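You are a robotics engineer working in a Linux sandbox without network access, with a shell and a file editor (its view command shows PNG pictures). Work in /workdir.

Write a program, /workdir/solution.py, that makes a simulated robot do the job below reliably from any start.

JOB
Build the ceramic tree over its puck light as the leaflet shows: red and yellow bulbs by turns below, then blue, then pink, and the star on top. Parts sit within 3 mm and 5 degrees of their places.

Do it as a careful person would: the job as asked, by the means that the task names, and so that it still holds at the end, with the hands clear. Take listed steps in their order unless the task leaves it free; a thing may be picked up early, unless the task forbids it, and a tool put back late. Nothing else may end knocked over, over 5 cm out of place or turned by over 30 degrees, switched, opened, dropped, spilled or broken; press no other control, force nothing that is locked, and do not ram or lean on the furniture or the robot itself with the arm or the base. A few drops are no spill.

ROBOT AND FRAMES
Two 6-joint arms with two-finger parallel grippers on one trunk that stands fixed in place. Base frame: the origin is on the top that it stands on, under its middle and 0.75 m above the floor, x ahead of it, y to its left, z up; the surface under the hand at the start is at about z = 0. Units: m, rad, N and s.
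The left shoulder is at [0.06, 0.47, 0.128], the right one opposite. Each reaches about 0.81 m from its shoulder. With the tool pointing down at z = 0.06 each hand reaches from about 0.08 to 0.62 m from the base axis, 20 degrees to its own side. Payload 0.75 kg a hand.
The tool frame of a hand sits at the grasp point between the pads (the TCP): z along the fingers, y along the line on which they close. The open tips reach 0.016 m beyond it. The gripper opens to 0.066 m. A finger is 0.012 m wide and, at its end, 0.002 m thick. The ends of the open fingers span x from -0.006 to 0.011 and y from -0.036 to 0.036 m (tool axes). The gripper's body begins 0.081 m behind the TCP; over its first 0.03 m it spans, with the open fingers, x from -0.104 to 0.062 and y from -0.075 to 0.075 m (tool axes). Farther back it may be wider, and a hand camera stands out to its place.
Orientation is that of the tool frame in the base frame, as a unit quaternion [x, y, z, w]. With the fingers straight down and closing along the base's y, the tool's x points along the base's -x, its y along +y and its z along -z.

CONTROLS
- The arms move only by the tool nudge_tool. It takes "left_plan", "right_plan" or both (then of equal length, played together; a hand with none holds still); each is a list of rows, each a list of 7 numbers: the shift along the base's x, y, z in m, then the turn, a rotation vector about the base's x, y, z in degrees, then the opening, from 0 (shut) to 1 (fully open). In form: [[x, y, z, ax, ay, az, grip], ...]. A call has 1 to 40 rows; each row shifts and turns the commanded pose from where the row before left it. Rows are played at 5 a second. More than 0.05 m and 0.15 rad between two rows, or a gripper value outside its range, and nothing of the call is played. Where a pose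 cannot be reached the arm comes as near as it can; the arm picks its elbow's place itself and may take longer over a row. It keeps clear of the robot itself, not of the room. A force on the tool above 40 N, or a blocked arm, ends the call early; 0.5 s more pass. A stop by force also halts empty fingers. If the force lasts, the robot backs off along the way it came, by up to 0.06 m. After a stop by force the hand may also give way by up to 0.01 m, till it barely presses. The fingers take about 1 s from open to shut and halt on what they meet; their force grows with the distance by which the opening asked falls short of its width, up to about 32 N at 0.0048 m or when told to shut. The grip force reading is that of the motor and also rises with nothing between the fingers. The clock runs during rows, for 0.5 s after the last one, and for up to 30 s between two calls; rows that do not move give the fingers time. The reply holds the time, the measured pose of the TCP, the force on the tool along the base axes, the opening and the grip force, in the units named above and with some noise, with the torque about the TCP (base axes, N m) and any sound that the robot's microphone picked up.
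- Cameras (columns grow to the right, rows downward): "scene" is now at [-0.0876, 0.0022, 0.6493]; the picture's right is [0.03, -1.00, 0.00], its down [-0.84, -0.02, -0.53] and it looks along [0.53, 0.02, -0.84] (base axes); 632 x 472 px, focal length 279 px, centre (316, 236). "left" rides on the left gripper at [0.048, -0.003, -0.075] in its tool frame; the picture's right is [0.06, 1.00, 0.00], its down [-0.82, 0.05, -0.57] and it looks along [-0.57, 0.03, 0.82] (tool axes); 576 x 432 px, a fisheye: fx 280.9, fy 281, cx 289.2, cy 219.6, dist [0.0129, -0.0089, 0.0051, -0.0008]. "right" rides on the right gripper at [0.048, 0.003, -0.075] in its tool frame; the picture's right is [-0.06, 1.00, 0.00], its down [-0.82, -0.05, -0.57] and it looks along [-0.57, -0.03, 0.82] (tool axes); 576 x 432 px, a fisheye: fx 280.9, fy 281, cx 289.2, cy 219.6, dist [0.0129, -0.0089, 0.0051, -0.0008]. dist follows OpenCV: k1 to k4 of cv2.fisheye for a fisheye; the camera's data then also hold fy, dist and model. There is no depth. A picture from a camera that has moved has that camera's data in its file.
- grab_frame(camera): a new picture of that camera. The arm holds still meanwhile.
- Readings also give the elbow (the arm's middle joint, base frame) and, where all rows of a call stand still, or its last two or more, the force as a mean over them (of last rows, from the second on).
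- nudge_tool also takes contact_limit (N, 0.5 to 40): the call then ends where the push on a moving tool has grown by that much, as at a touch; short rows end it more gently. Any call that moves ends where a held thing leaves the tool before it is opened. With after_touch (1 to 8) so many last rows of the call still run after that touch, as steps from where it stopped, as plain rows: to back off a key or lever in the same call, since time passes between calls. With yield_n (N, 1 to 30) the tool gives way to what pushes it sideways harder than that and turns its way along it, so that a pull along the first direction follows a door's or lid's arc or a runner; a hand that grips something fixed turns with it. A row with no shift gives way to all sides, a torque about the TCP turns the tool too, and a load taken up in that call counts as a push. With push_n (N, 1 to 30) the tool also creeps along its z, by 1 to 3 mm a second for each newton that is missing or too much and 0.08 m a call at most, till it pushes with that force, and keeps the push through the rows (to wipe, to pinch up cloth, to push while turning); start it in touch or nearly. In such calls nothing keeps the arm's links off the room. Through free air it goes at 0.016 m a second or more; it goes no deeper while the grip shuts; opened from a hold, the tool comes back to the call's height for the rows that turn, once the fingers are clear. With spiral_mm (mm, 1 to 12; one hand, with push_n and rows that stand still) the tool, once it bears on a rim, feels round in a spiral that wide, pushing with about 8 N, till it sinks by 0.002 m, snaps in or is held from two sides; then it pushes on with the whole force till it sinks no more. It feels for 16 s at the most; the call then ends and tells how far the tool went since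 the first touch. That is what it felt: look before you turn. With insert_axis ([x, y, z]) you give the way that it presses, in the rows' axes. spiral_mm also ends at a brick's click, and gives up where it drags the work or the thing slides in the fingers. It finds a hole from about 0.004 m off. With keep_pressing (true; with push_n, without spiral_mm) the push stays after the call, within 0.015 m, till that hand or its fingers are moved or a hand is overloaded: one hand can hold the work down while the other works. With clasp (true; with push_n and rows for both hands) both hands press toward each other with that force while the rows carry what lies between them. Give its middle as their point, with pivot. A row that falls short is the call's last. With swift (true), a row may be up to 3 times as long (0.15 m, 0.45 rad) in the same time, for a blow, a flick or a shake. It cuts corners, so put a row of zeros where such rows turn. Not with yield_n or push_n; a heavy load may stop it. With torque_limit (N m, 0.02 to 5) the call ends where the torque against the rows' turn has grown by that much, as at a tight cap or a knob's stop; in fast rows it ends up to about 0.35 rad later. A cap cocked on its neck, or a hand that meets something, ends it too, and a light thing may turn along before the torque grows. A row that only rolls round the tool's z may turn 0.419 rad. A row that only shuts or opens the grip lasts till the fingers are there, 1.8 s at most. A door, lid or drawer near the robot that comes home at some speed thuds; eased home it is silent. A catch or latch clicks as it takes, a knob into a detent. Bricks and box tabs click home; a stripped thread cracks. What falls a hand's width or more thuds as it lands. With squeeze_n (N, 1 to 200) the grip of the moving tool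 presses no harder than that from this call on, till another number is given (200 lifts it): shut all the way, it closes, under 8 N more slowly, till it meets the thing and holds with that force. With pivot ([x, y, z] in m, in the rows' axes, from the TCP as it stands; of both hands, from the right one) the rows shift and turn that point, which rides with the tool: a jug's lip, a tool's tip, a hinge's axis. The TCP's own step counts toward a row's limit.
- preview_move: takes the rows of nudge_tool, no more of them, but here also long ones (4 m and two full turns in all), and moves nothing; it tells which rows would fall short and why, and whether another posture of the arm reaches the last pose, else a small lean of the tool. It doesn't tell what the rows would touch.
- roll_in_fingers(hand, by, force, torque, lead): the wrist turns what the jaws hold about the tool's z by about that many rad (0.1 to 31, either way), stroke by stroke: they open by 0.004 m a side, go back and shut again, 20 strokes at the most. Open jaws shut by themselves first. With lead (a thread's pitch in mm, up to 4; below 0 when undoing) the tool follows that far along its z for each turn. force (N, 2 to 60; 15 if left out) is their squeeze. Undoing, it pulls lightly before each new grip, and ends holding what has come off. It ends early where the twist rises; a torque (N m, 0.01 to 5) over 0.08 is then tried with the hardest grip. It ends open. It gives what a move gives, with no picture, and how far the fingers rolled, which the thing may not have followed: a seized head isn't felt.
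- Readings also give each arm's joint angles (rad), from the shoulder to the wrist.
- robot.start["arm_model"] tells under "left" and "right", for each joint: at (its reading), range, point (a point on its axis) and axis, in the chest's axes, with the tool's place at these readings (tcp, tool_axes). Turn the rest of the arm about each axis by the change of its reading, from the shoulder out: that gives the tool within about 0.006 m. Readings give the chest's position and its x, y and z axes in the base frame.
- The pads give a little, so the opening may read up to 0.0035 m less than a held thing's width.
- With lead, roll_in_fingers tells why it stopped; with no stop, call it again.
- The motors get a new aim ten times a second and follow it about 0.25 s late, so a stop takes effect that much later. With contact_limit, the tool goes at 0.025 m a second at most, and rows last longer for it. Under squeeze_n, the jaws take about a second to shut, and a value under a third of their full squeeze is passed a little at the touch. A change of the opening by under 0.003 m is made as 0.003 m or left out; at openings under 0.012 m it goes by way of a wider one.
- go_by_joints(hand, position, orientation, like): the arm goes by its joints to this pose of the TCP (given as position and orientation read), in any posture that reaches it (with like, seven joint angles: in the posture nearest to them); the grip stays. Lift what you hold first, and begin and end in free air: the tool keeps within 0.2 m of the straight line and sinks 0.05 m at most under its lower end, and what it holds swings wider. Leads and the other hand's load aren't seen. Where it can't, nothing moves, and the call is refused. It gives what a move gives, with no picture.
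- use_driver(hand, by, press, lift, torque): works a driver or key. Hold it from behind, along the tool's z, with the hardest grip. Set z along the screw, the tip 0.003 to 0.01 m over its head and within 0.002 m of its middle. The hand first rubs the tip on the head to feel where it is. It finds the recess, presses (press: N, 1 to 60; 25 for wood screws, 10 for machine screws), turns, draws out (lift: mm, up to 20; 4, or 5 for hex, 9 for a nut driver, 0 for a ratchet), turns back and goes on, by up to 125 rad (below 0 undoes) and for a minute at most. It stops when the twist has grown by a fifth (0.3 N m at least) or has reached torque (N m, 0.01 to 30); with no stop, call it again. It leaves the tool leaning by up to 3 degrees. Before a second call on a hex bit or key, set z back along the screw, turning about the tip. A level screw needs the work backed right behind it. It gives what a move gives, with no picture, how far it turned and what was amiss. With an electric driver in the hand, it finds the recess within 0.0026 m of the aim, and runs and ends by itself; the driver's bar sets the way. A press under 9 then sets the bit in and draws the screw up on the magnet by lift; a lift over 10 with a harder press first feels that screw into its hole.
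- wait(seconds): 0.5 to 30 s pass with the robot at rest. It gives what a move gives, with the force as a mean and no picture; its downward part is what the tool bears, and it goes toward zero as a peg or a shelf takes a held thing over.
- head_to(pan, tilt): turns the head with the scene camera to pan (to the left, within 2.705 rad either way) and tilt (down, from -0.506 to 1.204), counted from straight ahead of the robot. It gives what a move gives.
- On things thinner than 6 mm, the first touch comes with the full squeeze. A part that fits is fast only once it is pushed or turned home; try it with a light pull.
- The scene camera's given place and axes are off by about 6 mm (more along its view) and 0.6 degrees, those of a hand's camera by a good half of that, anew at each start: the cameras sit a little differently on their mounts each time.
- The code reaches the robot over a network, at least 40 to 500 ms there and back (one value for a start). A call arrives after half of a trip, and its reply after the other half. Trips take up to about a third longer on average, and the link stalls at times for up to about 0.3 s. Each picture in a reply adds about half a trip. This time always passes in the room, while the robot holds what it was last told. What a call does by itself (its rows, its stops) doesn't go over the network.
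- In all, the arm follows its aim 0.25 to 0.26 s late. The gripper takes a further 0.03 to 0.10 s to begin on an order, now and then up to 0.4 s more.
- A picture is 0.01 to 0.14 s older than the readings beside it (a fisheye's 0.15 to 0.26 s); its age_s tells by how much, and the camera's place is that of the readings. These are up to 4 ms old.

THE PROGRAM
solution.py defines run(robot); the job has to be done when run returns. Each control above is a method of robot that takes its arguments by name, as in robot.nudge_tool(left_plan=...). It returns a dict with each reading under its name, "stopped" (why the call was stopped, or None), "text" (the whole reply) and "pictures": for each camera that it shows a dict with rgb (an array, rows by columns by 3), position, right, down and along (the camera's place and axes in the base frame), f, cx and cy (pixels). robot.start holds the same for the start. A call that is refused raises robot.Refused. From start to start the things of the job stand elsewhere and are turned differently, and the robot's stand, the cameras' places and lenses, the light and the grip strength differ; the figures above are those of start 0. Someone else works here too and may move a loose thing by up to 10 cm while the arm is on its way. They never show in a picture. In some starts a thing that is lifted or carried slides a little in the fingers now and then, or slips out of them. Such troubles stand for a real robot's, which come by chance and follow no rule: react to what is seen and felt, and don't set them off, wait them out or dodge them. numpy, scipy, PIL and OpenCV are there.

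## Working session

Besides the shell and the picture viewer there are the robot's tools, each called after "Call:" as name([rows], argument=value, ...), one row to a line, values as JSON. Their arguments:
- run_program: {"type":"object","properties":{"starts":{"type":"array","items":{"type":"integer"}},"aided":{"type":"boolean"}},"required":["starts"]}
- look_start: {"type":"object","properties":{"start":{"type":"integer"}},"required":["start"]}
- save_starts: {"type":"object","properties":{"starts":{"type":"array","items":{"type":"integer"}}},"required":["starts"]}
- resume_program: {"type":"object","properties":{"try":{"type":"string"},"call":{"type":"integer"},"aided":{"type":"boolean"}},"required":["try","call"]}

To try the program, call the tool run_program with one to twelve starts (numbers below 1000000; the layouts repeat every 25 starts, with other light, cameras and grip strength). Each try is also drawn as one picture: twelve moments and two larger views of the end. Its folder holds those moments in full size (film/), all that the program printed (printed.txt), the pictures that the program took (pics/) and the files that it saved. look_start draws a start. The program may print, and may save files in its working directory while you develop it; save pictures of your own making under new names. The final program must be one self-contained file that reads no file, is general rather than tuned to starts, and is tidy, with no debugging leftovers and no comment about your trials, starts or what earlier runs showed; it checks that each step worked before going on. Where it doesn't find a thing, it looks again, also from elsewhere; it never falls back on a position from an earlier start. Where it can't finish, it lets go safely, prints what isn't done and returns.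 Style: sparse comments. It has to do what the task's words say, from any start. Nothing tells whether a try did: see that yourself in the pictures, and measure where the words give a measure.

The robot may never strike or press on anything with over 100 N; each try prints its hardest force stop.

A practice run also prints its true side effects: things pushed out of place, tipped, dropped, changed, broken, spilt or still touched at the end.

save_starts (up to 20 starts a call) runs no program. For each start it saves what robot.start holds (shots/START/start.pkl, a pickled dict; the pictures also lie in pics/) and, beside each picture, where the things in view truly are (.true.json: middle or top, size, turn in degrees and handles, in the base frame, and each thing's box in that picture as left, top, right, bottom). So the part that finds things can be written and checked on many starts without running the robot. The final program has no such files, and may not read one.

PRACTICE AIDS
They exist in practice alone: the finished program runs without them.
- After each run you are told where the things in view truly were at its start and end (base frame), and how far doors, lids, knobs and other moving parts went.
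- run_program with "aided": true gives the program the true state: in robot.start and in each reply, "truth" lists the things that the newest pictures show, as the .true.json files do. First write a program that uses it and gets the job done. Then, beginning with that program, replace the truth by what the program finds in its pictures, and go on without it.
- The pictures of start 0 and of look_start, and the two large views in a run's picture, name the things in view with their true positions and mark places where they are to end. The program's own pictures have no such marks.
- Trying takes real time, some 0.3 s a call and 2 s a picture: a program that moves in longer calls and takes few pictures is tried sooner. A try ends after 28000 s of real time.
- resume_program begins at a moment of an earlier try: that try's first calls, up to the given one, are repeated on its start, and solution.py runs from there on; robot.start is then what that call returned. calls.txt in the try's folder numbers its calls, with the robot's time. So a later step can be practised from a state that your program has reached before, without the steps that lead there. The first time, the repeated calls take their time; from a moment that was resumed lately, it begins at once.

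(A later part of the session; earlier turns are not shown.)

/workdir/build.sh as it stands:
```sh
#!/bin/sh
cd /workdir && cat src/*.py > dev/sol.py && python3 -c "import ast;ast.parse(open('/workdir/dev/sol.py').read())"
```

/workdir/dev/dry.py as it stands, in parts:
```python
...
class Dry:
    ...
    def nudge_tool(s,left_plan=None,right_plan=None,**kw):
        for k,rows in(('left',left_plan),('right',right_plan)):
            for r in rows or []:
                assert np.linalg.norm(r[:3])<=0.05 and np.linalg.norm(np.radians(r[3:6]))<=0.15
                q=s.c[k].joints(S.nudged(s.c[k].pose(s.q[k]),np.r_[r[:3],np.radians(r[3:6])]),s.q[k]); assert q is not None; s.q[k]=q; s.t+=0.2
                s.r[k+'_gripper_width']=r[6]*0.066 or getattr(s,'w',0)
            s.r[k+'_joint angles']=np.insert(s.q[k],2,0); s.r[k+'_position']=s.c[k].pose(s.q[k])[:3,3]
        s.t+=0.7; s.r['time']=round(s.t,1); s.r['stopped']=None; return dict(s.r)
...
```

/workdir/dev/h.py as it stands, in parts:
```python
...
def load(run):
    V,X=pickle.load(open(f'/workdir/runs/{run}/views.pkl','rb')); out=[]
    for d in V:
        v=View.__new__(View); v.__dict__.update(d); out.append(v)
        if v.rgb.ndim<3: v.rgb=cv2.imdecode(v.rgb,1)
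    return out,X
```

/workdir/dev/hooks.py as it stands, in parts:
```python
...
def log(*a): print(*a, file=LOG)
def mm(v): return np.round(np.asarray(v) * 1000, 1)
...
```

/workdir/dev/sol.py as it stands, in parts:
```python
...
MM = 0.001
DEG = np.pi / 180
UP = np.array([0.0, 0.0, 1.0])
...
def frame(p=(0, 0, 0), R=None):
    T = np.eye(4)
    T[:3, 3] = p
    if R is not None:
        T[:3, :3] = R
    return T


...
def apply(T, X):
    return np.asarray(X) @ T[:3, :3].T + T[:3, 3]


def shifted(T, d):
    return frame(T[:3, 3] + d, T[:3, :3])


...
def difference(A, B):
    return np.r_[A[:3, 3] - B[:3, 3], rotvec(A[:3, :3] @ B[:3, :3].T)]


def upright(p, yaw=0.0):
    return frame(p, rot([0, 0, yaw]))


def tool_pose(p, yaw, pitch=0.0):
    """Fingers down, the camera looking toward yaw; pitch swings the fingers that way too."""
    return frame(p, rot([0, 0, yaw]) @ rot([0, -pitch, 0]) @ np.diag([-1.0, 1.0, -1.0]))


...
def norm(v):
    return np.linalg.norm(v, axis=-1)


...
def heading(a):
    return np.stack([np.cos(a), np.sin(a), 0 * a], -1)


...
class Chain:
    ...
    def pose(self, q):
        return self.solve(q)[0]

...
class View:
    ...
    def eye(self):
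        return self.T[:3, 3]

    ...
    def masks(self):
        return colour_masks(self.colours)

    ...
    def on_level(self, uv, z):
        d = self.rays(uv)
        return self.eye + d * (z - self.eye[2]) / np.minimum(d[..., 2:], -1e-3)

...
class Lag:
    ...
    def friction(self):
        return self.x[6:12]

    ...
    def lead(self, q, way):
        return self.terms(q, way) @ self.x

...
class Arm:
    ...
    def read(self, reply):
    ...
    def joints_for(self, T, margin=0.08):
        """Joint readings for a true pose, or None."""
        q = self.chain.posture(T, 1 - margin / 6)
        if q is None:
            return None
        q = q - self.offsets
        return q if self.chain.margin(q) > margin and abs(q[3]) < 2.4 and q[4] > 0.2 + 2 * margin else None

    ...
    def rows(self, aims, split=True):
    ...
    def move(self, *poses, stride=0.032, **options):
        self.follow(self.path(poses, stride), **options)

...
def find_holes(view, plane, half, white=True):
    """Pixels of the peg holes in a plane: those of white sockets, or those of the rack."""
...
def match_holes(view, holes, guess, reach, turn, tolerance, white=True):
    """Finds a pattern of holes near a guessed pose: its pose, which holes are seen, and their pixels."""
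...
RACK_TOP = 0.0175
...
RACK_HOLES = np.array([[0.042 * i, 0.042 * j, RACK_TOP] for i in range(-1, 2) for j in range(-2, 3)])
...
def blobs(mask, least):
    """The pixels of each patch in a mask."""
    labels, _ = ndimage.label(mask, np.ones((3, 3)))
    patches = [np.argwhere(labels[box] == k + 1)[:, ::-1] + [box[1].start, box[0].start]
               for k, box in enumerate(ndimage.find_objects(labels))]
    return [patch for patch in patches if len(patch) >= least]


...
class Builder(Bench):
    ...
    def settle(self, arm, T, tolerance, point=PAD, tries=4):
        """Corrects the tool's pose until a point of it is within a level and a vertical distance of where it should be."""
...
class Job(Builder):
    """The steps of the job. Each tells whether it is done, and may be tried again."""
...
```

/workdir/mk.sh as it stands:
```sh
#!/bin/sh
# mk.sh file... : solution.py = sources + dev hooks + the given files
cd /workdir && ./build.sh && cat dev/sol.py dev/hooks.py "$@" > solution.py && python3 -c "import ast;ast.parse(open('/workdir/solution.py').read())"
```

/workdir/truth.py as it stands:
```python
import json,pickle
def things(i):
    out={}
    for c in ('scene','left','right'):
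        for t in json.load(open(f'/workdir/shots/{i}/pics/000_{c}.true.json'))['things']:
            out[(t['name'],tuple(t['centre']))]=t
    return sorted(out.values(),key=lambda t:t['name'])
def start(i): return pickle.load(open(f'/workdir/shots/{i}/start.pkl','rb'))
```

```bash
cd /workdir; cat dev/hooks.py; cat dev/h.py; cat dev/vv.py; cat dev/ed.py; cat dev/dry2.py; cat dev/t32.py; ls runs/016_start19 runs/016_start21
```

```text
# ---- development hooks
import pickle, time, traceback, sys
np.set_printoptions(precision=1, suppress=True, linewidth=190)
VIEWS, MOVES, LOG = [], [], open('log.txt', 'w', buffering=1)
def log(*a): print(*a, file=LOG)
def mm(v): return np.round(np.asarray(v) * 1000, 1)
def md(d): return np.round(np.r_[d[:3] * 1000, np.degrees(d[3:])], 1)
_look, _follow = Arm.look, Arm.follow
def _logged(self):
    pic = self.robot.grab_frame(camera=self.side)['pictures'][self.side]; v = HandView(pic, self); r = self.reply
    VIEWS.append(dict(tag=sys._getframe(1).f_code.co_name + '/' + sys._getframe(2).f_code.co_name, rgb=cv2.imencode('.png', v.rgb)[1], focal=v.focal, centre=v.centre, dist=v.dist, T=v.T, tool=v.tool,
                      width=v.width, side=self.side, q=v.q, held=self.held, thing=self.thing and self.thing.name, time=self.reply['time']))
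    v.n = len(VIEWS) - 1; log(' view', v.n, VIEWS[-1]['tag'], self.side, self.reply['time']); return v
def _followed(self, path, *a, **k):
    q0 = self.q.copy()
    try: _follow(self, path, *a, **k)
    finally:
        e = difference(self.chain.pose(self.q), self.chain.pose(path[-1])) if path else np.zeros(6)
        f = sys._getframe(2)
        MOVES.append(dict(side=self.side, q0=q0, path=path, aim=self.aim.copy(), q=self.q.copy(), free=k.get('free', True), thing=self.thing and self.thing.name, by=f.f_code.co_name, e=e, T=self.T, time=self.reply['time']))
        log('   move', f.f_code.co_name, self.side[0], mm(self.place), 'err', md(e), 'w %.1f' % (self.width * 1000), 'F', self.force, self.reply['time'], self.reply.get('sound') or '', self.reply['stopped'] or '')
Arm.look, Arm.follow = _logged, _followed
def wrap_log(cls, name, show):
    f = getattr(cls, name)
    def g(self, *a, **k):
        pre = show(self, a, None, None); r = f(self, *a, **k); log(' ', name, show(self, a, r, pre)); return r
    setattr(cls, name, g)
def _pose(t): return None if t.T is None else md(difference(t.T, np.eye(4)))
wrap_log(Bench, 'note_holes', lambda s, a, r, p: (a[1].name, r, _pose(a[1]), np.degrees(a[0].arm.offsets)))
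wrap_log(Bench, 'note_base', lambda s, a, r, p: (r, _pose(s.base)))
wrap_log(Bench, 'sight', lambda s, a, r, p: a[1].T if r is None else (a[1].name, r, _pose(a[1]), 'moved', md(difference(a[1].T, p))))
wrap_log(Builder, 'measure_held', lambda s, a, r, p: a[0].arm.held if r is None else (r, 'grip point', mm(apply(a[0].arm.held, a[0].arm.thing.grip_height * UP)), 'change', md(difference(a[0].arm.held, p))))
wrap_log(Builder, 'aim', lambda s, a, r, p: r is not None and mm(r[:3, 3] - a[1][:3, 3]))
wrap_log(Builder, 'plan', lambda s, a, r, p: r and (a[0].name, round(r[0], 2), r[1] and r[1].side, r[1] and round(180 - np.degrees(tilt_of(r[2])))))
def dump(extra=None):
    pickle.dump((VIEWS, dict(extra or {}, moves=MOVES)), open('views.pkl', 'wb'))
import sys,pickle,time; sys.path[:0]=['/workdir','/workdir/dev']
from sol import *
import sol
from truth import *
np.set_printoptions(precision=3,suppress=True,linewidth=170)
class Fake:
    def __init__(s,start): s.start=start
def mkview(arm,e):
    arm.read(e['r']); v=View(e['pic'],arm.T@arm.mount); v.q,v.arm,v.tool,v.width=arm.q,arm,arm.T,arm.width; return v
def repose(v):
    a=v.arm; v.tool=a.chain.pose(v.q+a.offsets); v.T=v.tool@a.mount; return v
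def bgr(v): return np.ascontiguousarray(np.clip(v.colours,0,255).astype('u1')[...,::-1])
def grid(ims,cols,out='/workdir/v/a.png'):
    ims=list(ims)
    while len(ims)%cols: ims.append(ims[0]*0)
    cv2.imwrite(out,np.vstack([np.hstack(ims[i:i+cols]) for i in range(0,len(ims),cols)]))
def crop(v,c,h,size,*sets):
    s=size/(2*h); M=np.array([[s,0,-(c[0]-h)*s],[0,s,-(c[1]-h)*s]]); im=cv2.warpAffine(bgr(v),M,(size,size),flags=cv2.INTER_CUBIC)
    for uv,col in zip(sets,[(0,255,0),(255,255,0),(0,0,255)]):
        for p in np.reshape(uv,(-1,2)): cv2.circle(im,tuple(np.round((M@[p[0],p[1],1])*16).astype(int).tolist()),16,col,-1,cv2.LINE_AA,4)
    return im
def load(run):
    V,X=pickle.load(open(f'/workdir/runs/{run}/views.pkl','rb')); out=[]
    for d in V:
        v=View.__new__(View); v.__dict__.update(d); out.append(v)
        if v.rgb.ndim<3: v.rgb=cv2.imdecode(v.rgb,1)
    return out,X
import sys
from h import *
V,X=load(sys.argv[1]); ims=[]
for a in sys.argv[2:]:
    v=V[int(a)]; im=bgr(v); cv2.putText(im,a,(5,25),0,0.8,(0,0,255),2); ims.append(im)
grid(ims,min(3,len(ims)) if len(ims)!=4 else 2)
def sub(path, a, b, n=1):
    path='/workdir/src/'+path if '/' not in path else path
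    s=open(path).read(); assert s.count(a)==n, (path,a,s.count(a)); open(path,'w').write(s.replace(a,b))
def between(path, a, b, new):
    path='/workdir/src/'+path if '/' not in path else path
    s=open(path).read(); i=s.index(a); j=s.index(b,i+1) if b else len(s); open(path,'w').write(s[:i]+new+s[j:])
"""planning and motion with perception stubbed out: dry2.py START..."""
import sys; sys.path[:0]=['/workdir','/workdir/dev']
import importlib,numpy as np,os,time
from truth import *
D='/tmp/d%d'%os.getpid(); os.mkdir(D); os.chdir(D); S=importlib.import_module('solution')
src=open('/workdir/dev/dry.py').read(); exec(src[src.index('class Dry'):src.index('S.run(')])
J=S.Job
def sight(self,view,thing): thing.sure=True; return True
J.sight=sight; J.note_base=lambda s,v:(setattr(s.base,'sure',True),True)[1]
J.measure_held=lambda s,v:True; J.aim=lambda s,v,g,*a:g; J.note_bulbs=lambda s,*a:None; J.watch=lambda s,v:None
J.note_holes=lambda s,v,t,*a:(setattr(t,'sure',True),True)[1]
J.seated=lambda s,*a:True
S.measure_coloured=lambda v,t,T,*a:(1.0,T)
def note_star(s,v):
    s.star.put(s.rack.T@S.frame(S.RACK_HOLES[10]-S.PEG*S.UP),True); return True
J.note_star=note_star
_ov=J.overview
def overview(s):
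    if s.things: return
    _ov(s); tr=things(s.robot.i)
    errs=[]
    for t in s.tiers+[s.puck]:
        for x in tr:
            if x['name'].startswith(t.name.split()[0]):
                errs.append(np.array(x['centre'])*[1,1,0]-t.place); t.put(S.upright(np.array(x['centre'])*[1,1,0],np.radians(x['yaw']+90)),True)
    e=np.median(errs,0); s.base.put(S.shifted(s.base.T,e),True); s.rack.put(S.shifted(s.rack.T,0.6*e),True)
    H=S.apply(s.rack.T,S.RACK_HOLES); inr=[np.array(x['centre']) for x in tr if 'bulb' in x['name'] and x['centre'][2]>0.024]
    for _ in range(2):
        H=S.apply(s.rack.T,S.RACK_HOLES); s.rack.put(S.shifted(s.rack.T,np.mean([p-H[S.norm(H-p).argmin()] for p in inr],0)*[1,1,0]),True)
    H=S.apply(s.rack.T,S.RACK_HOLES); note_star(s,None)
    y=min(s.loose('yellow'),key=lambda b:S.norm(b.place-s.star.place)); s.bulbs.remove(y)
    todo=list(s.bulbs)
    for x in tr:
        if 'bulb' not in x['name']: continue
        c=np.array(x['centre']); b=min([b for b in todo if b.colour in x['name']],key=lambda b:S.norm(b.place-c)); todo.remove(b)
        b.put(b.laid(c*[1,1,0],float(os.environ.get('LIE',np.random.rand()*6.28))) if x['tilt']>45 else S.frame(c-0.0185*S.UP),True)
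    for b in todo:
        p=b.place+0.6*e; k=S.norm((H-p)[:,:2]).argmin()
        b.put(S.frame(H[k]-S.PEG*S.UP if s.rack.covers(p,0.005) else p),True)
J.overview=overview
_grip=S.Arm.grip
def grip(self,o,*a,**k):
    _grip(self,o,*a,**k)
    L=sys._getframe(1).f_locals
    if o==0 and 'grasp' in L: self.width=self.robot.w=L['thing'].span(L['grasp'])
S.Arm.grip=grip
for i in map(int,sys.argv[1:]):
    np.random.seed(i); d=Dry(i); d.i=i; t=time.time(); print('== start',i); S.LOG.seek(0); S.LOG.truncate(); S.run(d); import re; print('costly',' '.join('%s:%s/%s'%(a[:3],b,c) for a,b,c in re.findall(r"plan \('([a-z ]+)', (?:np.float64\()?([0-9.inf]+)\)?, \S+ (\S+)\)\n(?= +move)",open('log.txt').read()) if float(b)>1.5)); print('sim %.0f s, cpu %.0f s, views %d'%(d.t,time.time()-t,len(S.VIEWS))); S.VIEWS.clear()
    if os.environ.get('MAP'):
        import cv2
        im=np.full((560,560,3),255,'u1'); P=lambda p:(int(-p[1]*900+80),int(540-p[0]*900))
        for b in S.JOB.room().blocks:
            c=np.array([[1,1],[1,-1],[-1,-1],[-1,1]])*b[3:5]@S.rot([0,0,b[2]])[:2,:2].T+b[:2]; g=int(max(0,200-b[6]*2000))
            pts=np.array([P(p+b[5]*S.heading(a)[:2]) for p in c for a in np.arange(24)*np.pi/12]); cv2.polylines(im,[cv2.convexHull(pts)],True,(g,g,g))
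        for b in S.JOB.bulbs:
            col={'red':(0,0,255),'blue':(255,0,0),'pink':(255,0,255),'yellow':(0,190,220)}[b.colour]; cv2.circle(im,P(b.middle),4,col,-1); cv2.line(im,P(b.middle),P(S.apply(b.T,0.05*S.UP)),col,2)
        cv2.polylines(im,[np.array([P((x,y)) for y,x in zip(*S.JOB.cards)])],False,(0,128,0)); cv2.putText(im,str(i),(5,20),0,0.7,(0,0,0),2)
        MAPS=globals().get('MAPS',[])+[im]; cv2.imwrite('/workdir/v/a.png',np.vstack([np.hstack((MAPS+[im*0])[k:k+2]) for k in range(0,len(MAPS),2)]))
from h import *
import glob
for run in sorted(glob.glob('../runs/01[0126]_start*')):
    run=run.split('/')[-1]
    try: V,X=load(run)
    except Exception: continue
    R=[t for t in X.get('things',[]) if t[0]=='rack']
    vs=[v for v in V if 'survey_rack' in v.tag][:3]
    if not R or not vs: continue
    R=R[0][3].copy()
    if run=='016_start21': R[1,3]-=0.042
    out=[]
    for v in vs:
        t=time.time(); T=spot_rack(v,classes(v)); dt=time.time()-t
        e=None if T is None else np.round(difference(T,R)[[0,1,5]]*[1000,1000,57.3]).astype(int).tolist()
        bad=0
        for dx,dy in ((21,0),(-21,0),(0,21),(0,-21),(0,35),(0,-35),(35,0),(-35,0)):
            U,w,uv=match_holes(v,RACK_HOLES,R@upright((dx*MM,dy*MM,0),0.05),0.05,15*DEG,0.006,False)
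            bad+=norm(difference(U,R)[:2])>0.01
        out.append((e,len(w),int(bad)))
    print(run,out,round(dt,1))
runs/016_start19:
calls.txt
film
film.png
log.txt
pics
printed.txt
solution.py
views.pkl

runs/016_start21:
calls.txt
film
film.png
log.txt
pics
printed.txt
solution.py
views.pkl
```

View /workdir/start0/pics/000_scene.png

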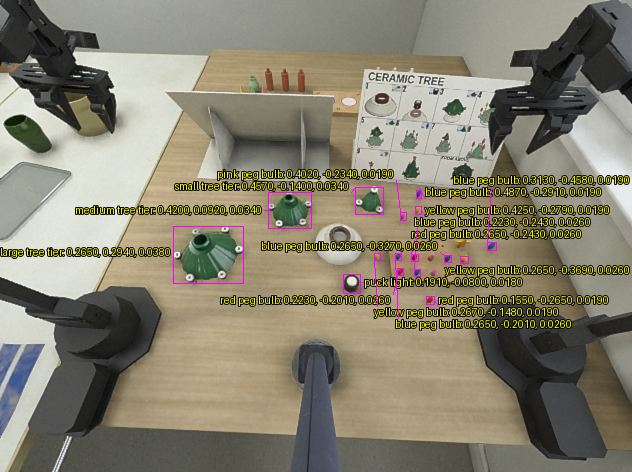

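```bash
cd /workdir/dev; cat > t33.py <<'EOF'
from h import *
import glob
def measure_rack(views, T):
    T = max((match_holes(view, RACK_HOLES, T, 0.035, 15 * DEG, 0.006, False) for view in views), key=lambda m: len(m[1]))[0]
    marks = [view.on_level(find_holes(view, T @ frame(RACK_TOP * UP), 0.15, False), RACK_TOP) for view in views]
    marks += [view.on_level(patch.mean(0), 0.03) for view in views for mask in view.masks.values() for patch in blobs(mask, 25)]
    marks = np.vstack(marks)[:, :2]
    def count(U):
        return (norm(apply(U, RACK_HOLES)[:, None, :2] - marks).min(1) < 0.008).sum()
    c=sorted(count(T @ frame(hole * [1, 1, 0])) for hole in RACK_HOLES)
    return max((T @ frame(hole * [1, 1, 0]) for hole in RACK_HOLES), key=count),c[-2:]
for run in sorted(glob.glob('../runs/01[0126]_start*')):
    run=run.split('/')[-1]
    try: V,X=load(run)
    except Exception: continue
    R=[t for t in X.get('things',[]) if t[0]=='rack']
    vs=[v for v in V if 'survey_rack' in v.tag][:3]
    if not R or not vs: continue
    R=R[0][3].copy()
    if run=='016_start21': R[1,3]-=0.042
    out=[]; t=time.time()
    for dx,dy in ((21,0),(-21,0),(0,21),(0,-21),(0,35),(0,-35),(35,0),(-35,0)):
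        U,c=measure_rack(vs,R@upright((dx*MM,dy*MM,0),0.08))
        out.append((int(norm(difference(U,R)[:2])*1000),int(c[1]),int(c[0])))
    print(run,out,round((time.time()-t)/8,1))
EOF
python3 t33.py
```

```text
012_start0 [(1, 15, 13), (1, 15, 13), (1, 15, 13), (1, 15, 13), (1, 15, 13), (1, 15, 13), (1, 15, 13), (1, 15, 13)] 0.1
012_start1 [(0, 15, 14), (0, 15, 14), (0, 15, 14), (0, 15, 14), (0, 15, 14), (0, 15, 14), (0, 15, 14), (0, 15, 14)] 0.1
012_start2 [(0, 15, 12), (0, 15, 12), (0, 15, 12), (0, 15, 12), (0, 15, 12), (0, 15, 12), (0, 15, 12), (0, 15, 12)] 0.2
012_start4 [(0, 15, 12), (0, 15, 12), (0, 15, 12), (0, 15, 12), (0, 15, 12), (0, 15, 12), (0, 15, 12), (0, 15, 12)] 0.2
016_start19 [(0, 15, 12), (0, 15, 12), (0, 15, 12), (0, 15, 12), (0, 15, 12), (1, 15, 12), (1, 15, 12), (0, 15, 12)] 0.2
016_start2 [(0, 15, 12), (1, 15, 12), (0, 15, 12), (0, 15, 12), (0, 15, 12), (0, 15, 12), (0, 15, 12), (0, 15, 12)] 0.2
016_start21 [(0, 15, 13), (0, 15, 13), (0, 15, 13), (0, 15, 13), (0, 15, 13), (0, 15, 13), (0, 15, 13), (0, 15, 13)] 0.2
016_start22 [(0, 15, 12), (0, 15, 12), (0, 15, 12), (0, 15, 12), (1, 15, 12), (0, 15, 12), (1, 15, 12), (0, 15, 12)] 0.2
016_start4 [(1, 15, 12), (1, 15, 12), (1, 15, 12), (1, 15, 12), (1, 15, 12), (0, 15, 12), (1, 15, 12), (0, 15, 12)] 0.2
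016_start7 [(0, 15, 12), (0, 15, 12), (0, 15, 12), (0, 15, 12), (0, 15, 12), (1, 15, 12), (0, 15, 12), (0, 15, 12)] 0.2
```

```bash
cd /workdir/runs; cat > ../dev/t34.py <<'EOF'
import re,glob,numpy as np
np.set_printoptions(precision=1,suppress=True,linewidth=190)
for f in sorted(glob.glob('/workdir/runs/01[26]_start*/log.txt')):
    L=open(f).read().split('\n'); print(f)
    for i,l in enumerate(L):
        if 'SINK' in l and ('bulb' in l or 'star' in l):
            j=i-1; ms=[]
            while 'move sink' in L[j]: ms.insert(0,L[j]); j-=1
            def p(l):
                a=re.findall(r'\[([^\]]*)\]',l); return [np.array(x.split(),float) for x in a[:3]]
            pre=p(L[j]); s=''
            for m in ms:
                q=p(m); s+=' | err %s Fz %.1f'%(q[1][:3],q[2][2])
            print(' ',l.split()[1][:3],'z%3d'%pre[0][2],'pre',pre[1][:3],'Fz %.1f'%pre[2][2],s)
EOF
python3 ../dev/t34.py | cut -c1-150; grep -h seated 01[26]_*/log.txt | grep -v "^  seated None" | awk '{print $NF}' | sort | uniq -c
```

```text
/workdir/runs/012_start0/log.txt
/workdir/runs/012_start1/log.txt
/workdir/runs/012_start2/log.txt
/workdir/runs/012_start4/log.txt
/workdir/runs/016_start19/log.txt
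  red z 85 pre [-0.6 -0.1  0.2] Fz -0.2  | err [ 0.3 -0.  -0.1] Fz -1.0
  yel z 82 pre [ 0.5 -0.1 -1. ] Fz 0.6  | err [ 0.5 -0.2  1.6] Fz 0.8
  red z 84 pre [ 0.2  0.2 -1. ] Fz -1.6  | err [0.8 2.2 6.3] Fz 4.6 | err [0.7 1.4 2.2] Fz 2.3
  yel z 85 pre [-0.1  0.3 -0.2] Fz -0.8  | err [-0.1  0.6  5.7] Fz 6.2 | err [-1.   0.1  2.9] Fz 2.9
  red z 85 pre [ 0.4 -0.4 -1. ] Fz -0.6  | err [ 0.9  0.1 -0.4] Fz 0.6
  yel z 83 pre [-0.3  0.2  0.4] Fz -1.3  | err [-0.5  0.3  0.3] Fz 1.1
  blu z138 pre [0.  0.2 2.7] Fz -0.2  | err [ 0.9  0.5 -0. ] Fz 1.2
  blu z142 pre [-0.2  0.6  0.8] Fz -0.7  | err [-0.1  0.4  2.2] Fz 0.1
  blu z138 pre [-0.5  0.6 -4.2] Fz -0.3  | err [0.5 0.3 2.4] Fz 0.8
  blu z140 pre [ 0.7  0.  -1.1] Fz 0.6  | err [ 0.1  1.  -0.1] Fz -0.6
  blu z137 pre [-0.3  0.3 -1.8] Fz 0.1  | err [-0.2  0.2 -0.1] Fz 3.4
  pin z186 pre [-0.4  1.   1.1] Fz 2.8  | err [0.4 0.5 0.9] Fz -0.3
  pin z182 pre [ 0.5  0.1 -3.2] Fz 0.5  | err [ 0.5 -0.4  1.5] Fz 2.0
  pin z188 pre [ 0.1  0.8 -0.9] Fz 1.4  | err [-0.9 -0.5  0.8] Fz -0.5
  sta z256 pre [ 0.4 -0.4 -1.3] Fz 2.5  | err [ 0.1 -0.7  4.3] Fz 0.5 | err [ 0.4 -0.8  4.1] Fz 0.3
/workdir/runs/016_start2/log.txt
  red z 85 pre [-0.   0.1 -0.9] Fz -0.7  | err [ 0.3  0.6 -1.1] Fz 5.9
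  yel z 86 pre [ 0.5  0.2 -0. ] Fz -0.7  | err [ 0.1 -0.8  0.7] Fz 4.2
  red z 84 pre [ 0.2  0.2 -0.3] Fz 0.4  | err [-0.1  0.3  1.6] Fz -0.2
  yel z 84 pre [ 0.6 -0.  -2.4] Fz -0.5  | err [ 0.3  0.5 -1. ] Fz 6.7
  red z 86 pre [0.3 0.7 1.8] Fz -0.6  | err [-0.2 -0.4  0. ] Fz 0.5
  yel z 85 pre [ 0.7 -0.2 -1. ] Fz -1.3  | err [ 0.3 -0.2 -0.6] Fz -0.7
  blu z138 pre [-0.3  0.3 -3. ] Fz 0.1  | err [ 0.  -0.6 -0.4] Fz 3.8
  blu z140 pre [-0.1 -0.6 -1.3] Fz -1.5  | err [0.6 0.8 2.5] Fz -1.4
  blu z143 pre [0.4 0.1 2.9] Fz -1.7  | err [ 0.5  0.3 -0.5] Fz 2.1
  blu z142 pre [0.  0.6 0.6] Fz -0.2  | err [ 0.4 -0.4  1. ] Fz 0.0
  blu z141 pre [ 0.3  0.1 -0.9] Fz 0.2  | err [ 0.2 -0.2  0.6] Fz -0.3
  pin z184 pre [ 0.4 -0.3 -0.6] Fz 1.0  | err [ 0.5 -0.5  2. ] Fz -1.1
  pin z184 pre [-0.7 -0.1 -1.2] Fz 0.1  | err [-0.8 -0.4  0.8] Fz 0.8
  pin z187 pre [ 0.7 -0.2 -0.2] Fz -1.5  | err [0.5 0.1 1.3] Fz -0.6
  sta z259 pre [ 0.2 -0.6  2.2] Fz -2.8  | err [0.4 0.5 0.3] Fz -1.7
/workdir/runs/016_start21/log.txt
/workdir/runs/016_start22/log.txt
  red z 87 pre [-0.3 -0.1  1.1] Fz -0.5  | err [-0.7 -0.6 -1. ] Fz -0.3
  yel z 88 pre [0.1 0.5 1. ] Fz 0.0  | err [-0.8 -1.   0.7] Fz -1.9
  red z 85 pre [-0.5  0.5  1.2] Fz 0.0  | err [-0.6  0.   1.5] Fz 0.1
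  yel z 87 pre [-0.  -0.2 -0.4] Fz -0.1  | err [-0.7 -0.3 -0.1] Fz 3.4
  red z 81 pre [ 0.   0.4 -1.8] Fz -0.4  | err [ 0.2 -0.6  0.9] Fz -1.5
  yel z 85 pre [0.1 0.1 0. ] Fz -0.6  | err [ 0.5  0.3 -0.5] Fz 3.2
  blu z138 pre [-0.6  0.6 -3.5] Fz -0.2  | err [-0.1 -0.  -0.9] Fz -0.9
  blu z143 pre [0.3 0.  0.9] Fz 1.8  | err [-0.5 -0.6  1.3] Fz -2.0
  blu z140 pre [ 0.8 -0.1 -2.2] Fz 0.5  | err [ 0.4 -0.  -1.6] Fz 1.6
  blu z140 pre [ 0.3  0.6 -1.8] Fz 0.6  | err [-0.4  0.7  1.3] Fz 2.8
/workdir/runs/016_start4/log.txt
  red z 82 pre [-0.4  0.4  0.2] Fz 0.2  | err [1.2 0.4 0.6] Fz -0.9
  yel z 85 pre [-0.2 -0.3  1.9] Fz -0.2  | err [ 0.4  0.9 -0.2] Fz -0.3
  red z 83 pre [-0.1  0.5  0.2] Fz -0.6  | err [-1.  -0.6  1.8] Fz -1.8
  yel z 84 pre [0.  0.2 1.1] Fz -0.8  | err [ 0.3 -0.8 -0.4] Fz 1.7
  red z 84 pre [-0.5 -1.   0.2] Fz 0.2  | err [-0.1 -0.3 -0.2] Fz -1.6
  yel z 83 pre [-0.1  0.4  0.2] Fz -0.3  | err [-0.   0.3 -1.5] Fz 3.0
  blu z133 pre [-0.7 -0.2  1.4] Fz -0.2  | err [0.5 0.4 2.9] Fz 2.2
  blu z141 pre [-0.4  0.1 -0.4] Fz 1.2  | err [-0.1 -0.2 -0.2] Fz 4.3
  blu z137 pre [ 0.4 -0.2 -1.7] Fz -1.7  | err [1.1 0.6 1.1] Fz -0.1
  blu z139 pre [-0.5  0.3  0.1] Fz -0.1  | err [-0.5  0.5  2.3] Fz 0.0
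  blu z139 pre [ 0.5  0.1 -1.6] Fz -1.3  | err [-0.   1.2 -0.9] Fz 1.5
  pin z190 pre [ 0.4 -0.4  3.1] Fz 1.0  | err [0.4 0.2 1.5] Fz 1.9
  pin z184 pre [ 0.2 -0.4 -0.5] Fz -0.5  | err [-0.1  0.2  1.5] Fz 0.4
  pin z185 pre [ 0.3  0.6 -2.3] Fz 0.9  | err [-0.4  0.2  0.6] Fz -0.2
/workdir/runs/016_start7/log.txt
  red z 84 pre [ 0.5 -0.1 -0.8] Fz -0.7  | err [ 0.7 -0.2  0.2] Fz -0.3
  yel z 79 pre [ 0.3 -0.5 -1. ] Fz 0.5  | err [-0.3  0.1  0.9] Fz 1.6
  red z 84 pre [ 0.2  0.7 -0.7] Fz 1.3  | err [-0.1  0.6  0. ] Fz 1.0
  yel z 86 pre [0.2 0.2 1.9] Fz -0.5  | err [ 0.2  0.3 -1.1] Fz -0.8
  red z 82 pre [ 0.2 -0.4 -1.5] Fz -2.0  | err [ 0.1 -0.   0.3] Fz -0.7
  yel z 84 pre [ 0.2  0.1 -0.2] Fz -0.2  | err [ 0.4  0.2 -0.1] Fz 0.5
  blu z133 pre [ 0.2  0.  -0.2] Fz 0.6  | err [ 0.6 -0.2 -0.5] Fz 4.6
  blu z137 pre [ 0.3 -0.  -1.1] Fz -0.7  | err [0.3 0.4 7.9] Fz -0.1 | err [0.2 0.2 5.1] Fz -1.2
  blu z139 pre [ 0.1  0.  -0.2] Fz 0.0  | err [-0.1  0.4  1.7] Fz -1.0
  blu z139 pre [0.1 0.5 0. ] Fz -0.7  | err [-0.1 -0.   1. ] Fz 1.3
  blu z138 pre [ 0.  -0.3 -1. ] Fz -0.7  | err [0.2 0.3 0.4] Fz -0.8
  pin z185 pre [ 0.1  0.3 -1.1] Fz 1.2  | err [-0.2 -0.1  0.6] Fz 0.4
  pin z185 pre [-0.   0.6 -1.5] Fz 0.9  | err [0.1 0.5 0.8] Fz 2.3
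  pin z186 pre [ 0.6  0.2 -0.5] Fz 1.9  | err [ 0.3 -0.1  0.1] Fz 1.7
  sta z258 pre [ 0.  -0.1  0.5] Fz -1.5  | err [ 0.2 -0.7  0.5] Fz -1.3
    162 None)
    316 True)
```

```bash
cd /workdir/dev; cat > t35.py <<'EOF'
from h import *
np.set_printoptions(precision=1,suppress=True,linewidth=190)
V,X=load('016_start7'); M=X['moves']
ks=[k for k,m in enumerate(M) if m['by']=='sink' and m['e'][2]>0.005]
print(ks)
for k in list(range(ks[0]-5,ks[0]+14)):
    m=M[k]
    if not m['path']: print(k,m['by'],'grip', (m['q']-m['q0'])*1000); continue
    print(k,m['by'],'want',(m['path'][-1]-m['q0'])*1000,'got',(m['q']-m['q0'])*1000,'easy-q',(m['aim']-m['q'])*1000, 'q',np.degrees(m['q'][[1,2,4]]))
EOF
python3 t35.py | cut -c1-220
```

```text
[195, 196]
190 travel want [   89.2   732.  -1456.4     1.6   731.3   201. ] got [   94.5   737.3 -1454.3    -1.8   726.8   203. ] easy-q [ -4.3 -17.2 -13.5  -3.8   7.   -3.4] q [ 46.1  33.1 100.9]
191 lower want [ -4.2 -45.5 116.3   2.7 -77.3  -0.9] got [ -3.7 -41.2 113.4   2.8 -79.1  -2. ] easy-q [ -2.8 -27.   -7.7  -6.9   6.9  -1.7] q [43.7 39.6 96.4]
192 settle want [-0.5 -5.9 12.5 -0.  -6.2  1.1] got [-0.1 -2.2 15.9 -0.  -6.   4. ] easy-q [ -2.8 -29.1 -12.2  -7.1   5.7  -4.1] q [43.6 40.5 96.1]
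193 settle want [-0.4 -3.6 -3.3  0.  -0.2 -2.9] got [ 0.  -3.3  8.9 -1.  -9.6 -0. ] easy-q [ -2.3 -27.7 -25.1  -6.1  15.9  -6. ] q [43.4 41.  95.5]
194 settle want [ -0.4  -0.4 -12.2   1.    9.4  -2.9] got [-0.5  0.2 -9.5 -0.2  6.3  0. ] easy-q [ -2.3 -24.  -19.9  -5.7  10.3  -6.8] q [43.4 40.5 95.9]
195 sink want [  0.1  -7.8  54.    1.2 -46.5  -2.8] got [  0.4 -17.5  45.3   0.1 -41.3  -4. ] easy-q [ -1.8 -16.1  -7.1  -5.8   1.5  -2.9] q [42.4 43.1 93.5]
196 sink want [ -0.3   8.1  28.2   1.1 -23.2   1.2] got [ -0.   -0.1  26.2  -0.  -22.7   0. ] easy-q [ -1.7  -9.4 -13.8  -5.8   6.1  -2. ] q [42.4 44.6 92.2]
197 let_go grip [-0.3 -0.3  6.2 -0.1 -6.6  0. ]
198 let_go want [  -0.    28.3 -169.6   -0.   141.3   -0.4] got [   0.7   22.9 -168.9   -1.8  139.    -2. ] easy-q [ -1.6 -12.1 -14.8  -5.4   8.3  -1.9] q [43.7 35.3 99.8]
199 travel want [ 265.2 -874.4 1661.9    4.6 -767.8 -158. ] got [ 268.3 -874.6 1663.1    3.2 -769.3 -153. ] easy-q [-0.3  6.5 -3.4 -9.  -8.1  2.7] q [ -6.4 130.6  55.7]
200 settle want [ -6.7  21.2  11.9   1.4 -32.6  -8.6] got [ -7.1  25.8  13.1   4.  -38.5  -9. ] easy-q [  0.5   2.3  -4.6 -12.7  -2.8   4.9] q [ -4.9 131.3  53.5]
201 pick want [  0.4  47.4  31.5  -2.5 -78.8   0.4] got [  0.5  53.   29.1  -6.8 -78.9   4. ] easy-q [ 1.   0.1 -2.3 -7.9 -6.4  3.1] q [ -1.9 133.   49. ]
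202 settle want [ -0.1   4.5   7.8   4.2 -15.4  -3.6] got [ -0.6   3.3   9.1   1.7 -17.1   0. ] easy-q [ 1.7  3.6 -5.  -8.2 -4.9  2.9] q [ -1.7 133.5  48. ]
203 pick grip [ 0.2 -0.2 -0.1  5.1  0.  -6. ]
204 pick want [  0.3 -28.4 -17.8  -2.6  48.1   2.4] got [  0.6 -26.9 -20.2  -1.6  44.9  -0. ] easy-q [  0.9  -6.2  -3.9 -11.3  -1.5   8.1] q [ -3.3 132.3  50.6]
205 pick want [ -0.3 -53.1 -34.   -0.9  91.3   2.4] got [  0.5 -57.  -35.   -2.9  91.    2. ] easy-q [ 0.6 -1.5 -4.2 -7.9 -5.   5.4] q [ -6.5 130.3  55.8]
206 travel want [ -140.8   738.2 -1386.6     5.    655.1  -970.5] got [ -140.7   744.7 -1384.6     4.2   648.8  -969. ] easy-q [  2.  -38.8  14.6 -11.2 -14.8  -1.2] q [36.1 51.  93. ]
207 lower want [ -6.6 -16.6  61.1   5.2 -49.7  -8.1] got [ -3.3 -13.9  59.2   5.3 -49.8  -3. ] easy-q [ -1.2 -38.7  14.8 -11.7 -16.5  -5. ] q [35.3 54.4 90.1]
208 settle want [-3.3 -2.8  8.6 -0.1 -6.6 -5.2] got [ -3.3  -5.6  14.1  -0.5 -12.5  -5. ] easy-q [  0.9 -34.6   8.2 -11.5 -10.6  -2. ] q [35.  55.2 89.4]
```

```bash
cd /workdir; cat > dev/exp6.py <<'EOF'

def run(robot):
    job = Job(robot); arm = job.right; rng = np.random.default_rng(1)
    def raw(aim, rest=1):
        arm.read(robot.nudge_tool(right_plan=arm.rows([(arm.aim + aim) / 2] + [aim] * (rest + 1)))); arm.aim = aim
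    for r, z, pitch, turn in ((0.38, 0.125, 0, 0), (0.45, 0.135, 0, 40), (0.52, 0.14, 0, 0), (0.56, 0.14, 20, 10), (0.60, 0.135, 28, 0), (0.48, 0.19, 10, -30), (0.53, 0.19, 20, 0), (0.48, 0.26, 20, 30), (0.51, 0.26, 28, 30)):
        az = 62 * DEG
        T = tool_pose(arm.chain.shoulder * [1, 1, 0] + r * heading(az) + z * UP, az + turn * DEG, pitch * DEG)
        if arm.joints_for(shifted(T, 0.03 * UP), 0.02) is None: print('skip', r, z); continue
        tip = np.array([0.002, 0, 0.03])
        for rep in range(2):
            arm.move(shifted(T, 0.03 * UP))
            arm.move(shifted(T, 0.017 * UP), shifted(T, 0.012 * UP), stride=0.008)
            job.settle(arm, shifted(T, 0.010 * UP), (0.8, 3.5), tip)
            out = '%.2f %.2f %d' % (r, z, pitch)
            if rep == 0:
                p0 = apply(arm.T, tip); q0 = arm.q
                arm.move(shifted(arm.T, -0.008 * UP), stride=0.003, free=False)
                print(out, 'plain', mm(apply(arm.T, tip) - p0) + [0, 0, 8], 'Fz', arm.force[2]); continue
            for k in range(3):
                p0 = apply(arm.T, tip); q0 = arm.q
                q = arm.q + np.eye(6)[1] * 0.005 / r
                want = apply(arm.chain.pose(q + arm.offsets), tip)
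                aim = arm.aim.copy()
                aim[1] = q[1] + (arm.lag.lead(q, np.eye(6)[1])[1] if k == 0 else arm.aim[1] - arm.q[1])
                raw(aim)
                print(out, 'dip', mm(apply(arm.T, tip) - want), 'dq', mm(arm.q - q0), 'lag %.1f' % ((arm.aim - arm.q)[1] * 1000), 'Fz', arm.force[2])
                if k == 0:
                    for j, d in ((4, 0.004), (3, 0.004), (4, -0.004), (3, -0.004)):
                        q0 = arm.q; q = arm.q + np.eye(6)[j] * d
                        aim = arm.aim.copy(); aim[j] = q[j] + arm.lag.lead(q, np.eye(6)[j] * np.sign(d))[j]
                        raw(aim); aim = aim.copy(); aim[j] -= 0.8 * np.sign(d) * arm.lag.friction[j]; raw(aim, 0)
                        print('      trim', j, d, mm(arm.q - q0))
EOF
./mk.sh dev/exp6.py
```

```text
(no output)
```

Call:
run_program(starts=[0])

```text
start 0: the program ran to its end; ended at 288 s after 177 calls; force stops 0; side effects: none; picture: runs/017_start0/film.png
truly, at the start (base frame, m): puck light middle [0.191, -0.08, 0.018], turned 66.0 degrees; large tree tier middle [0.265, 0.294, 0.038], turned -111.0 degrees; red peg bulb middle [0.155, -0.265, 0.019], turned -27.0 degrees; yellow peg bulb middle [0.265, -0.369, 0.026], turned -90.0 degrees; red peg bulb middle [0.223, -0.201, 0.026], turned -90.0 degrees; yellow peg bulb middle [0.425, -0.279, 0.019], turned 86.0 degrees; red peg bulb middle [0.265, -0.243, 0.026], turned -90.0 degrees; yellow peg bulb middle [0.267, -0.148, 0.019], turned 176.0 degrees; medium tree tier middle [0.42, 0.092, 0.034], turned -82.0 degrees; blue peg bulb middle [0.223, -0.243, 0.026], turned -90.0 degrees; blue peg bulb middle [0.265, -0.327, 0.026], turned -90.0 degrees; blue peg bulb middle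 [0.487, -0.291, 0.019], turned -43.0 degrees; blue peg bulb middle [0.265, -0.201, 0.026], turned -90.0 degrees; blue peg bulb middle [0.313, -0.458, 0.019], turned 1.0 degrees; small tree tier middle [0.457, -0.14, 0.034], turned 8.0 degrees; pink peg bulb middle [0.402, -0.234, 0.019], turned 164.0 degrees
truly, at the end (base frame, m): puck light middle [0.191, -0.08, 0.018], turned 66.0 degrees; large tree tier middle [0.265, 0.294, 0.038], turned -111.0 degrees; red peg bulb middle [0.155, -0.265, 0.019], turned -27.0 degrees; yellow peg bulb middle [0.265, -0.369, 0.026], turned -90.0 degrees; red peg bulb middle [0.223, -0.201, 0.026], turned -90.0 degrees; yellow peg bulb middle [0.425, -0.279, 0.019], turned 86.0 degrees; red peg bulb middle [0.265, -0.243, 0.026], turned -90.0 degrees; yellow peg bulb middle [0.267, -0.148, 0.019], turned 176.0 degrees; medium tree tier middle [0.42, 0.092, 0.034], turned -82.0 degrees; blue peg bulb middle [0.223, -0.243, 0.026], turned -90.0 degrees; blue peg bulb middle [0.265, -0.327, 0.026], turned -90.0 degrees; blue peg bulb middle [0.265, -0.201, 0.026], turned -90.0 degrees; blue peg bulb middle [0.313, -0.458, 0.019], turned 1.0 degrees; small tree tier middle [0.457, -0.14, 0.034], turned 8.0 degrees; pink peg bulb middle [0.402, -0.234, 0.019], turned 164.0 degrees; pink peg bulb middle [0.223, -0.285, 0.026], turned -90.0 degrees
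z 1.3
0.60 0.14 28 plain [-0.2  0.  -0.3] Fz -0.6
0.60 0.14 28 dip [0.6 0.7 3.2] dq [ 0.5  1.9  4.3 -2.9 -9.1  2. ] lag 11.2 Fz 1.7
      trim 4 0.004 [0.3 4.5 0.5 1.5 5.2 0. ]
      trim 3 0.004 [ 0.3  1.3 -2.8  0.1  1.6 -0. ]
      trim 4 -0.004 [ 0.4  1.3 -1.2  1.1 -8.5  0. ]
      trim 3 -0.004 [ -0.2   0.3   1.6 -10.1  -0.4   2. ]
0.60 0.14 28 dip [-0.8 -0.3  3.1] dq [ 0.3  2.9 -0.4  2.1  4.1 -0. ] lag 9.3 Fz 0.2
0.60 0.14 28 dip [0.1 0.9 1.8] dq [ 0.2  5.8  0.6  1.  -4.8  0. ] lag 11.9 Fz 1.1
0.48 0.19 10 plain [-0.3 -0.6 -3.2] Fz -1.4
0.48 0.19 10 dip [-0.5  0.1  1.1] dq [0.5 8.  0.1 1.2 0.  0. ] lag 14.3 Fz 0.6
      trim 4 0.004 [-0.   6.4  0.  -0.   3.8 -1. ]
      trim 3 0.004 [-0.6  0.   1.4 -0.3 -0.  -0. ]
      trim 4 -0.004 [ 0.2  1.4  0.3  0.1 -5.4 -0. ]
      trim 3 -0.004 [-0.2  0.8 -0.4 -1.1  1.3  0. ]
0.48 0.19 10 dip [ 1.9 -0.5  2.3] dq [-1.9  6.6 -1.2 -4.3 -1.1 -0. ] lag 9.4 Fz -0.2
0.48 0.19 10 dip [0.1 0.3 1.2] dq [ 0.   8.1 -0.1  0.  -1.6  0. ] lag 11.7 Fz 0.5
0.53 0.19 20 plain [-0.1 -0.1  0.5] Fz 0.1
0.53 0.19 20 dip [0.2 0.4 0.1] dq [ 0.   8.8  1.3  0.  -3.5 -0. ] lag 8.0 Fz -0.4
      trim 4 0.004 [0.1 0.6 0.6 0.  0.2 0. ]
      trim 3 0.004 [-0.1  1.  -0.1  1.   3.4  0. ]
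      trim 4 -0.004 [ 0.3  1.1  0.1  0.1 -2.4 -0. ]
      trim 3 -0.004 [-0.4  0.7 -0.2 -0.1 -0.6  0. ]
0.53 0.19 20 dip [1.  0.7 3.7] dq [-0.5  3.2  0.2 -1.2 -6.   0. ] lag 10.7 Fz 1.1
0.53 0.19 20 dip [ 0.1  0.2 -1.4] dq [ 0.1 11.6  1.   0.  -1.7 -0. ] lag 8.5 Fz 1.2
0.48 0.26 20 plain [-0.4  1.   0.9] Fz 1.0
0.48 0.26 20 dip [-0.1 -0.3  2.1] dq [ 0.7  5.6  0.8 -1.8 -1.6 -0. ] lag 6.1 Fz 2.0
      trim 4 0.004 [ 0.   5.   1.4  0.1  4.4 -0. ]
      trim 3 0.004 [-0.2  4.1 -1.9 -0.1  4.   0. ]
      trim 4 -0.004 [-0.5  1.7 -1.9  1.8  0.2  0. ]
      trim 3 -0.004 [-0.1  0.4  0.2 -0.1 -0.   0. ]
0.48 0.26 20 dip [ 0.1 -0.4  1.9] dq [  0.4   0.3  10.1  -1.8 -11.4  -2. ] lag 5.0 Fz 1.3
0.48 0.26 20 dip [-0.2 -0.8  2. ] dq [-0.4  5.5  0.8 -0.2  0.9  0. ] lag 9.9 Fz 1.5
0.51 0.26 28 plain [-0.8  0.   0.3] Fz -1.3
0.51 0.26 28 dip [ 0.3 -0.1  1. ] dq [-0.4  7.4  1.  -0.1 -2.2  0. ] lag 2.5 Fz 1.3
      trim 4 0.004 [ 1.5  3.4  2.4 -3.5  5.2  2. ]
      trim 3 0.004 [ 0.1  0.   2.1  0.  -2.9  0. ]
      trim 4 -0.004 [ 0.1  1.3 -1.8  0.   0.5 -2. ]
      trim 3 -0.004 [-0.4  1.  -1.  -3.3 -5.6 -2. ]
0.51 0.26 28 dip [ 0.3 -0.3  4. ] dq [-1.3  2.3  0.7  1.4 -3.2 -1. ] lag 4.3 Fz 1.3
0.51 0.26 28 dip [-0.2 -0.4 -2.1] dq [-0.2 12.4  1.8 -0.   1.6 -0. ] lag 1.7 Fz 0.0
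```

```bash
cd /workdir; cat runs/017_start0/printed.txt | cut -c1-120 | head -50; grep -n "move" runs/017_start0/log.txt | head -5
```

```text
0.38 0.12 0 plain [0.2 0.3 0. ] Fz 0.1
0.38 0.12 0 dip [0.2 0.4 2. ] dq [ 0.1  7.5  0.4  0.  -2.  -0. ] lag 19.6 Fz 0.4
      trim 4 0.004 [ 0.2  2.5  1.1  0.1 -0.3 -0. ]
      trim 3 0.004 [ 0.   1.4  1.4  1.  -0.7  0. ]
      trim 4 -0.004 [ -0.5   1.4   0.7   0.7 -10.6  -0. ]
      trim 3 -0.004 [-0.6  1.8 -0.8 -5.3  2.9  0. ]
0.38 0.12 0 dip [0.3 0.2 1.5] dq [-0.4  9.7 -0.6 -0.2 -0.2 -0. ] lag 16.0 Fz 0.6
0.38 0.12 0 dip [0.1 0.2 0.3] dq [-0.  12.   0.3 -0.  -1.3  0. ] lag 17.1 Fz 0.7
0.45 0.14 0 plain [-0.7 -0.4  0.3] Fz -0.7
0.45 0.14 0 dip [ 0.1  0.4 -0.2] dq [ 0.2 12.1 -0.8  0.1 -0.7 -0. ] lag 8.2 Fz -0.4
      trim 4 0.004 [ 0.   5.1 -3.   0.   7.  -0. ]
      trim 3 0.004 [-0.7  0.8  0.6  6.7  0.   0. ]
      trim 4 -0.004 [ 0.4  0.   1.3  0.2 -5.6 -0. ]
      trim 3 -0.004 [ 0.2  0.8 -0.2 -1.9  0.4 -0. ]
0.45 0.14 0 dip [-0.  -0.2  2.5] dq [-0.2  5.6 -0.1 -0.1  1.6 -0. ] lag 7.0 Fz 0.3
0.45 0.14 0 dip [0.2 0.6 1.5] dq [ 0.1  7.6  0.   0.  -2.3 -0. ] lag 10.5 Fz 1.5
0.52 0.14 0 plain [-0.3  0.2  0.3] Fz -0.5
0.52 0.14 0 dip [-0.4  0.2  2.7] dq [-0.1  0.4  7.   2.  -6.3  0. ] lag 18.0 Fz 1.6
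      trim 4 0.004 [-0.5 10.1 -1.4 -0.2  8.6 -0. ]
      trim 3 0.004 [ 0.8  2.3 -5.1  5.3 -1.1  0. ]
      trim 4 -0.004 [-0.1  1.  -1.9 -0.   1.6 -0. ]
      trim 3 -0.004 [-0.2  1.5 -1.8 -0.1  0.5  0. ]
0.52 0.14 0 dip [0.5 0.4 4.3] dq [-0.5  0.5  1.3 -0.2 -3.  -0. ] lag 12.2 Fz 1.0
0.52 0.14 0 dip [-0.  -0.3 -1.1] dq [-0.2  7.   8.3 -0.1 -6.7  0. ] lag 14.9 Fz -0.1
0.56 0.14 20 plain [0.3 0.  2. ] Fz -0.6
0.56 0.14 20 dip [-0.4 -0.5  0.8] dq [-0.1  6.7  0.9  0.6  1.9  0. ] lag 9.2 Fz 0.3
      trim 4 0.004 [-0.1  2.1  0.9 -0.  -0.2 -0. ]
      trim 3 0.004 [ 1.5  0.3  0.2 -0.2  7.   0. ]
      trim 4 -0.004 [-0.1  1.1 -1.3  1.   0.1  0. ]
      trim 3 -0.004 [ 0.2  1.9 -2.1 -3.  -1.4 -0. ]
0.56 0.14 20 dip [0.3 0.6 4.3] dq [-0.5  0.8  1.8  1.8 -4.5 -0. ] lag 11.9 Fz 0.2
0.56 0.14 20 dip [-0.1 -0.   0.3] dq [0.1 8.3 0.1 0.  0.4 0. ] lag 12.5 Fz 1.3
0.60 0.14 28 plain [-0.2  0.  -0.3] Fz -0.6
0.60 0.14 28 dip [0.6 0.7 3.2] dq [ 0.5  1.9  4.3 -2.9 -9.1  2. ] lag 11.2 Fz 1.7
      trim 4 0.004 [0.3 4.5 0.5 1.5 5.2 0. ]
      trim 3 0.004 [ 0.3  1.3 -2.8  0.1  1.6 -0. ]
      trim 4 -0.004 [ 0.4  1.3 -1.2  1.1 -8.5  0. ]
      trim 3 -0.004 [ -0.2   0.3   1.6 -10.1  -0.4   2. ]
0.60 0.14 28 dip [-0.8 -0.3  3.1] dq [ 0.3  2.9 -0.4  2.1  4.1 -0. ] lag 9.3 Fz 0.2
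0.60 0.14 28 dip [0.1 0.9 1.8] dq [ 0.2  5.8  0.6  1.  -4.8  0. ] lag 11.9 Fz 1.1
0.48 0.19 10 plain [-0.3 -0.6 -3.2] Fz -1.4
0.48 0.19 10 dip [-0.5  0.1  1.1] dq [0.5 8.  0.1 1.2 0.  0. ] lag 14.3 Fz 0.6
      trim 4 0.004 [-0.   6.4  0.  -0.   3.8 -1. ]
      trim 3 0.004 [-0.6  0.   1.4 -0.3 -0.  -0. ]
      trim 4 -0.004 [ 0.2  1.4  0.3  0.1 -5.4 -0. ]
      trim 3 -0.004 [-0.2  0.8 -0.4 -1.1  1.3  0. ]
0.48 0.19 10 dip [ 1.9 -0.5  2.3] dq [-1.9  6.6 -1.2 -4.3 -1.1 -0. ] lag 9.4 Fz -0.2
0.48 0.19 10 dip [0.1 0.3 1.2] dq [ 0.   8.1 -0.1  0.  -1.6  0. ] lag 11.7 Fz 0.5
0.53 0.19 20 plain [-0.1 -0.1  0.5] Fz 0.1
0.53 0.19 20 dip [0.2 0.4 0.1] dq [ 0.   8.8  1.3  0.  -3.5 -0. ] lag 8.0 Fz -0.4
1:   move run r [ 240.  -135.8  154.3] err [ 1.6 -1.3 -0.7  0.1  0.1  0.1] w 66.1 F [-1.8 -2.9 -0.6] 3.1  
2:   move run r [ 239.2 -134.1  135.2] err [ 0.8  0.3 -1.8  0.  -0.1  0.1] w 66.1 F [-0.3  1.1  0.4] 5.3  
3:   move settle r [ 238.3 -134.2  134.8] err [-0.1  0.2 -0.2  0.1 -0.  -0.2] w 66.1 F [1.9 2.  1. ] 6.8  
4:   move run r [ 238.4 -133.9  126.8] err [ 0.1  0.4  0.  -0.1 -0.1  0. ] w 66.1 F [0.8 0.9 0.1] 8.7  
5:   move run r [ 238.4 -133.9  151.6] err [ 0.   0.6 -3.4 -0.5  0.1 -0.2] w 66.1 F [-0.1  1.  -1.7] 10.3  
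```

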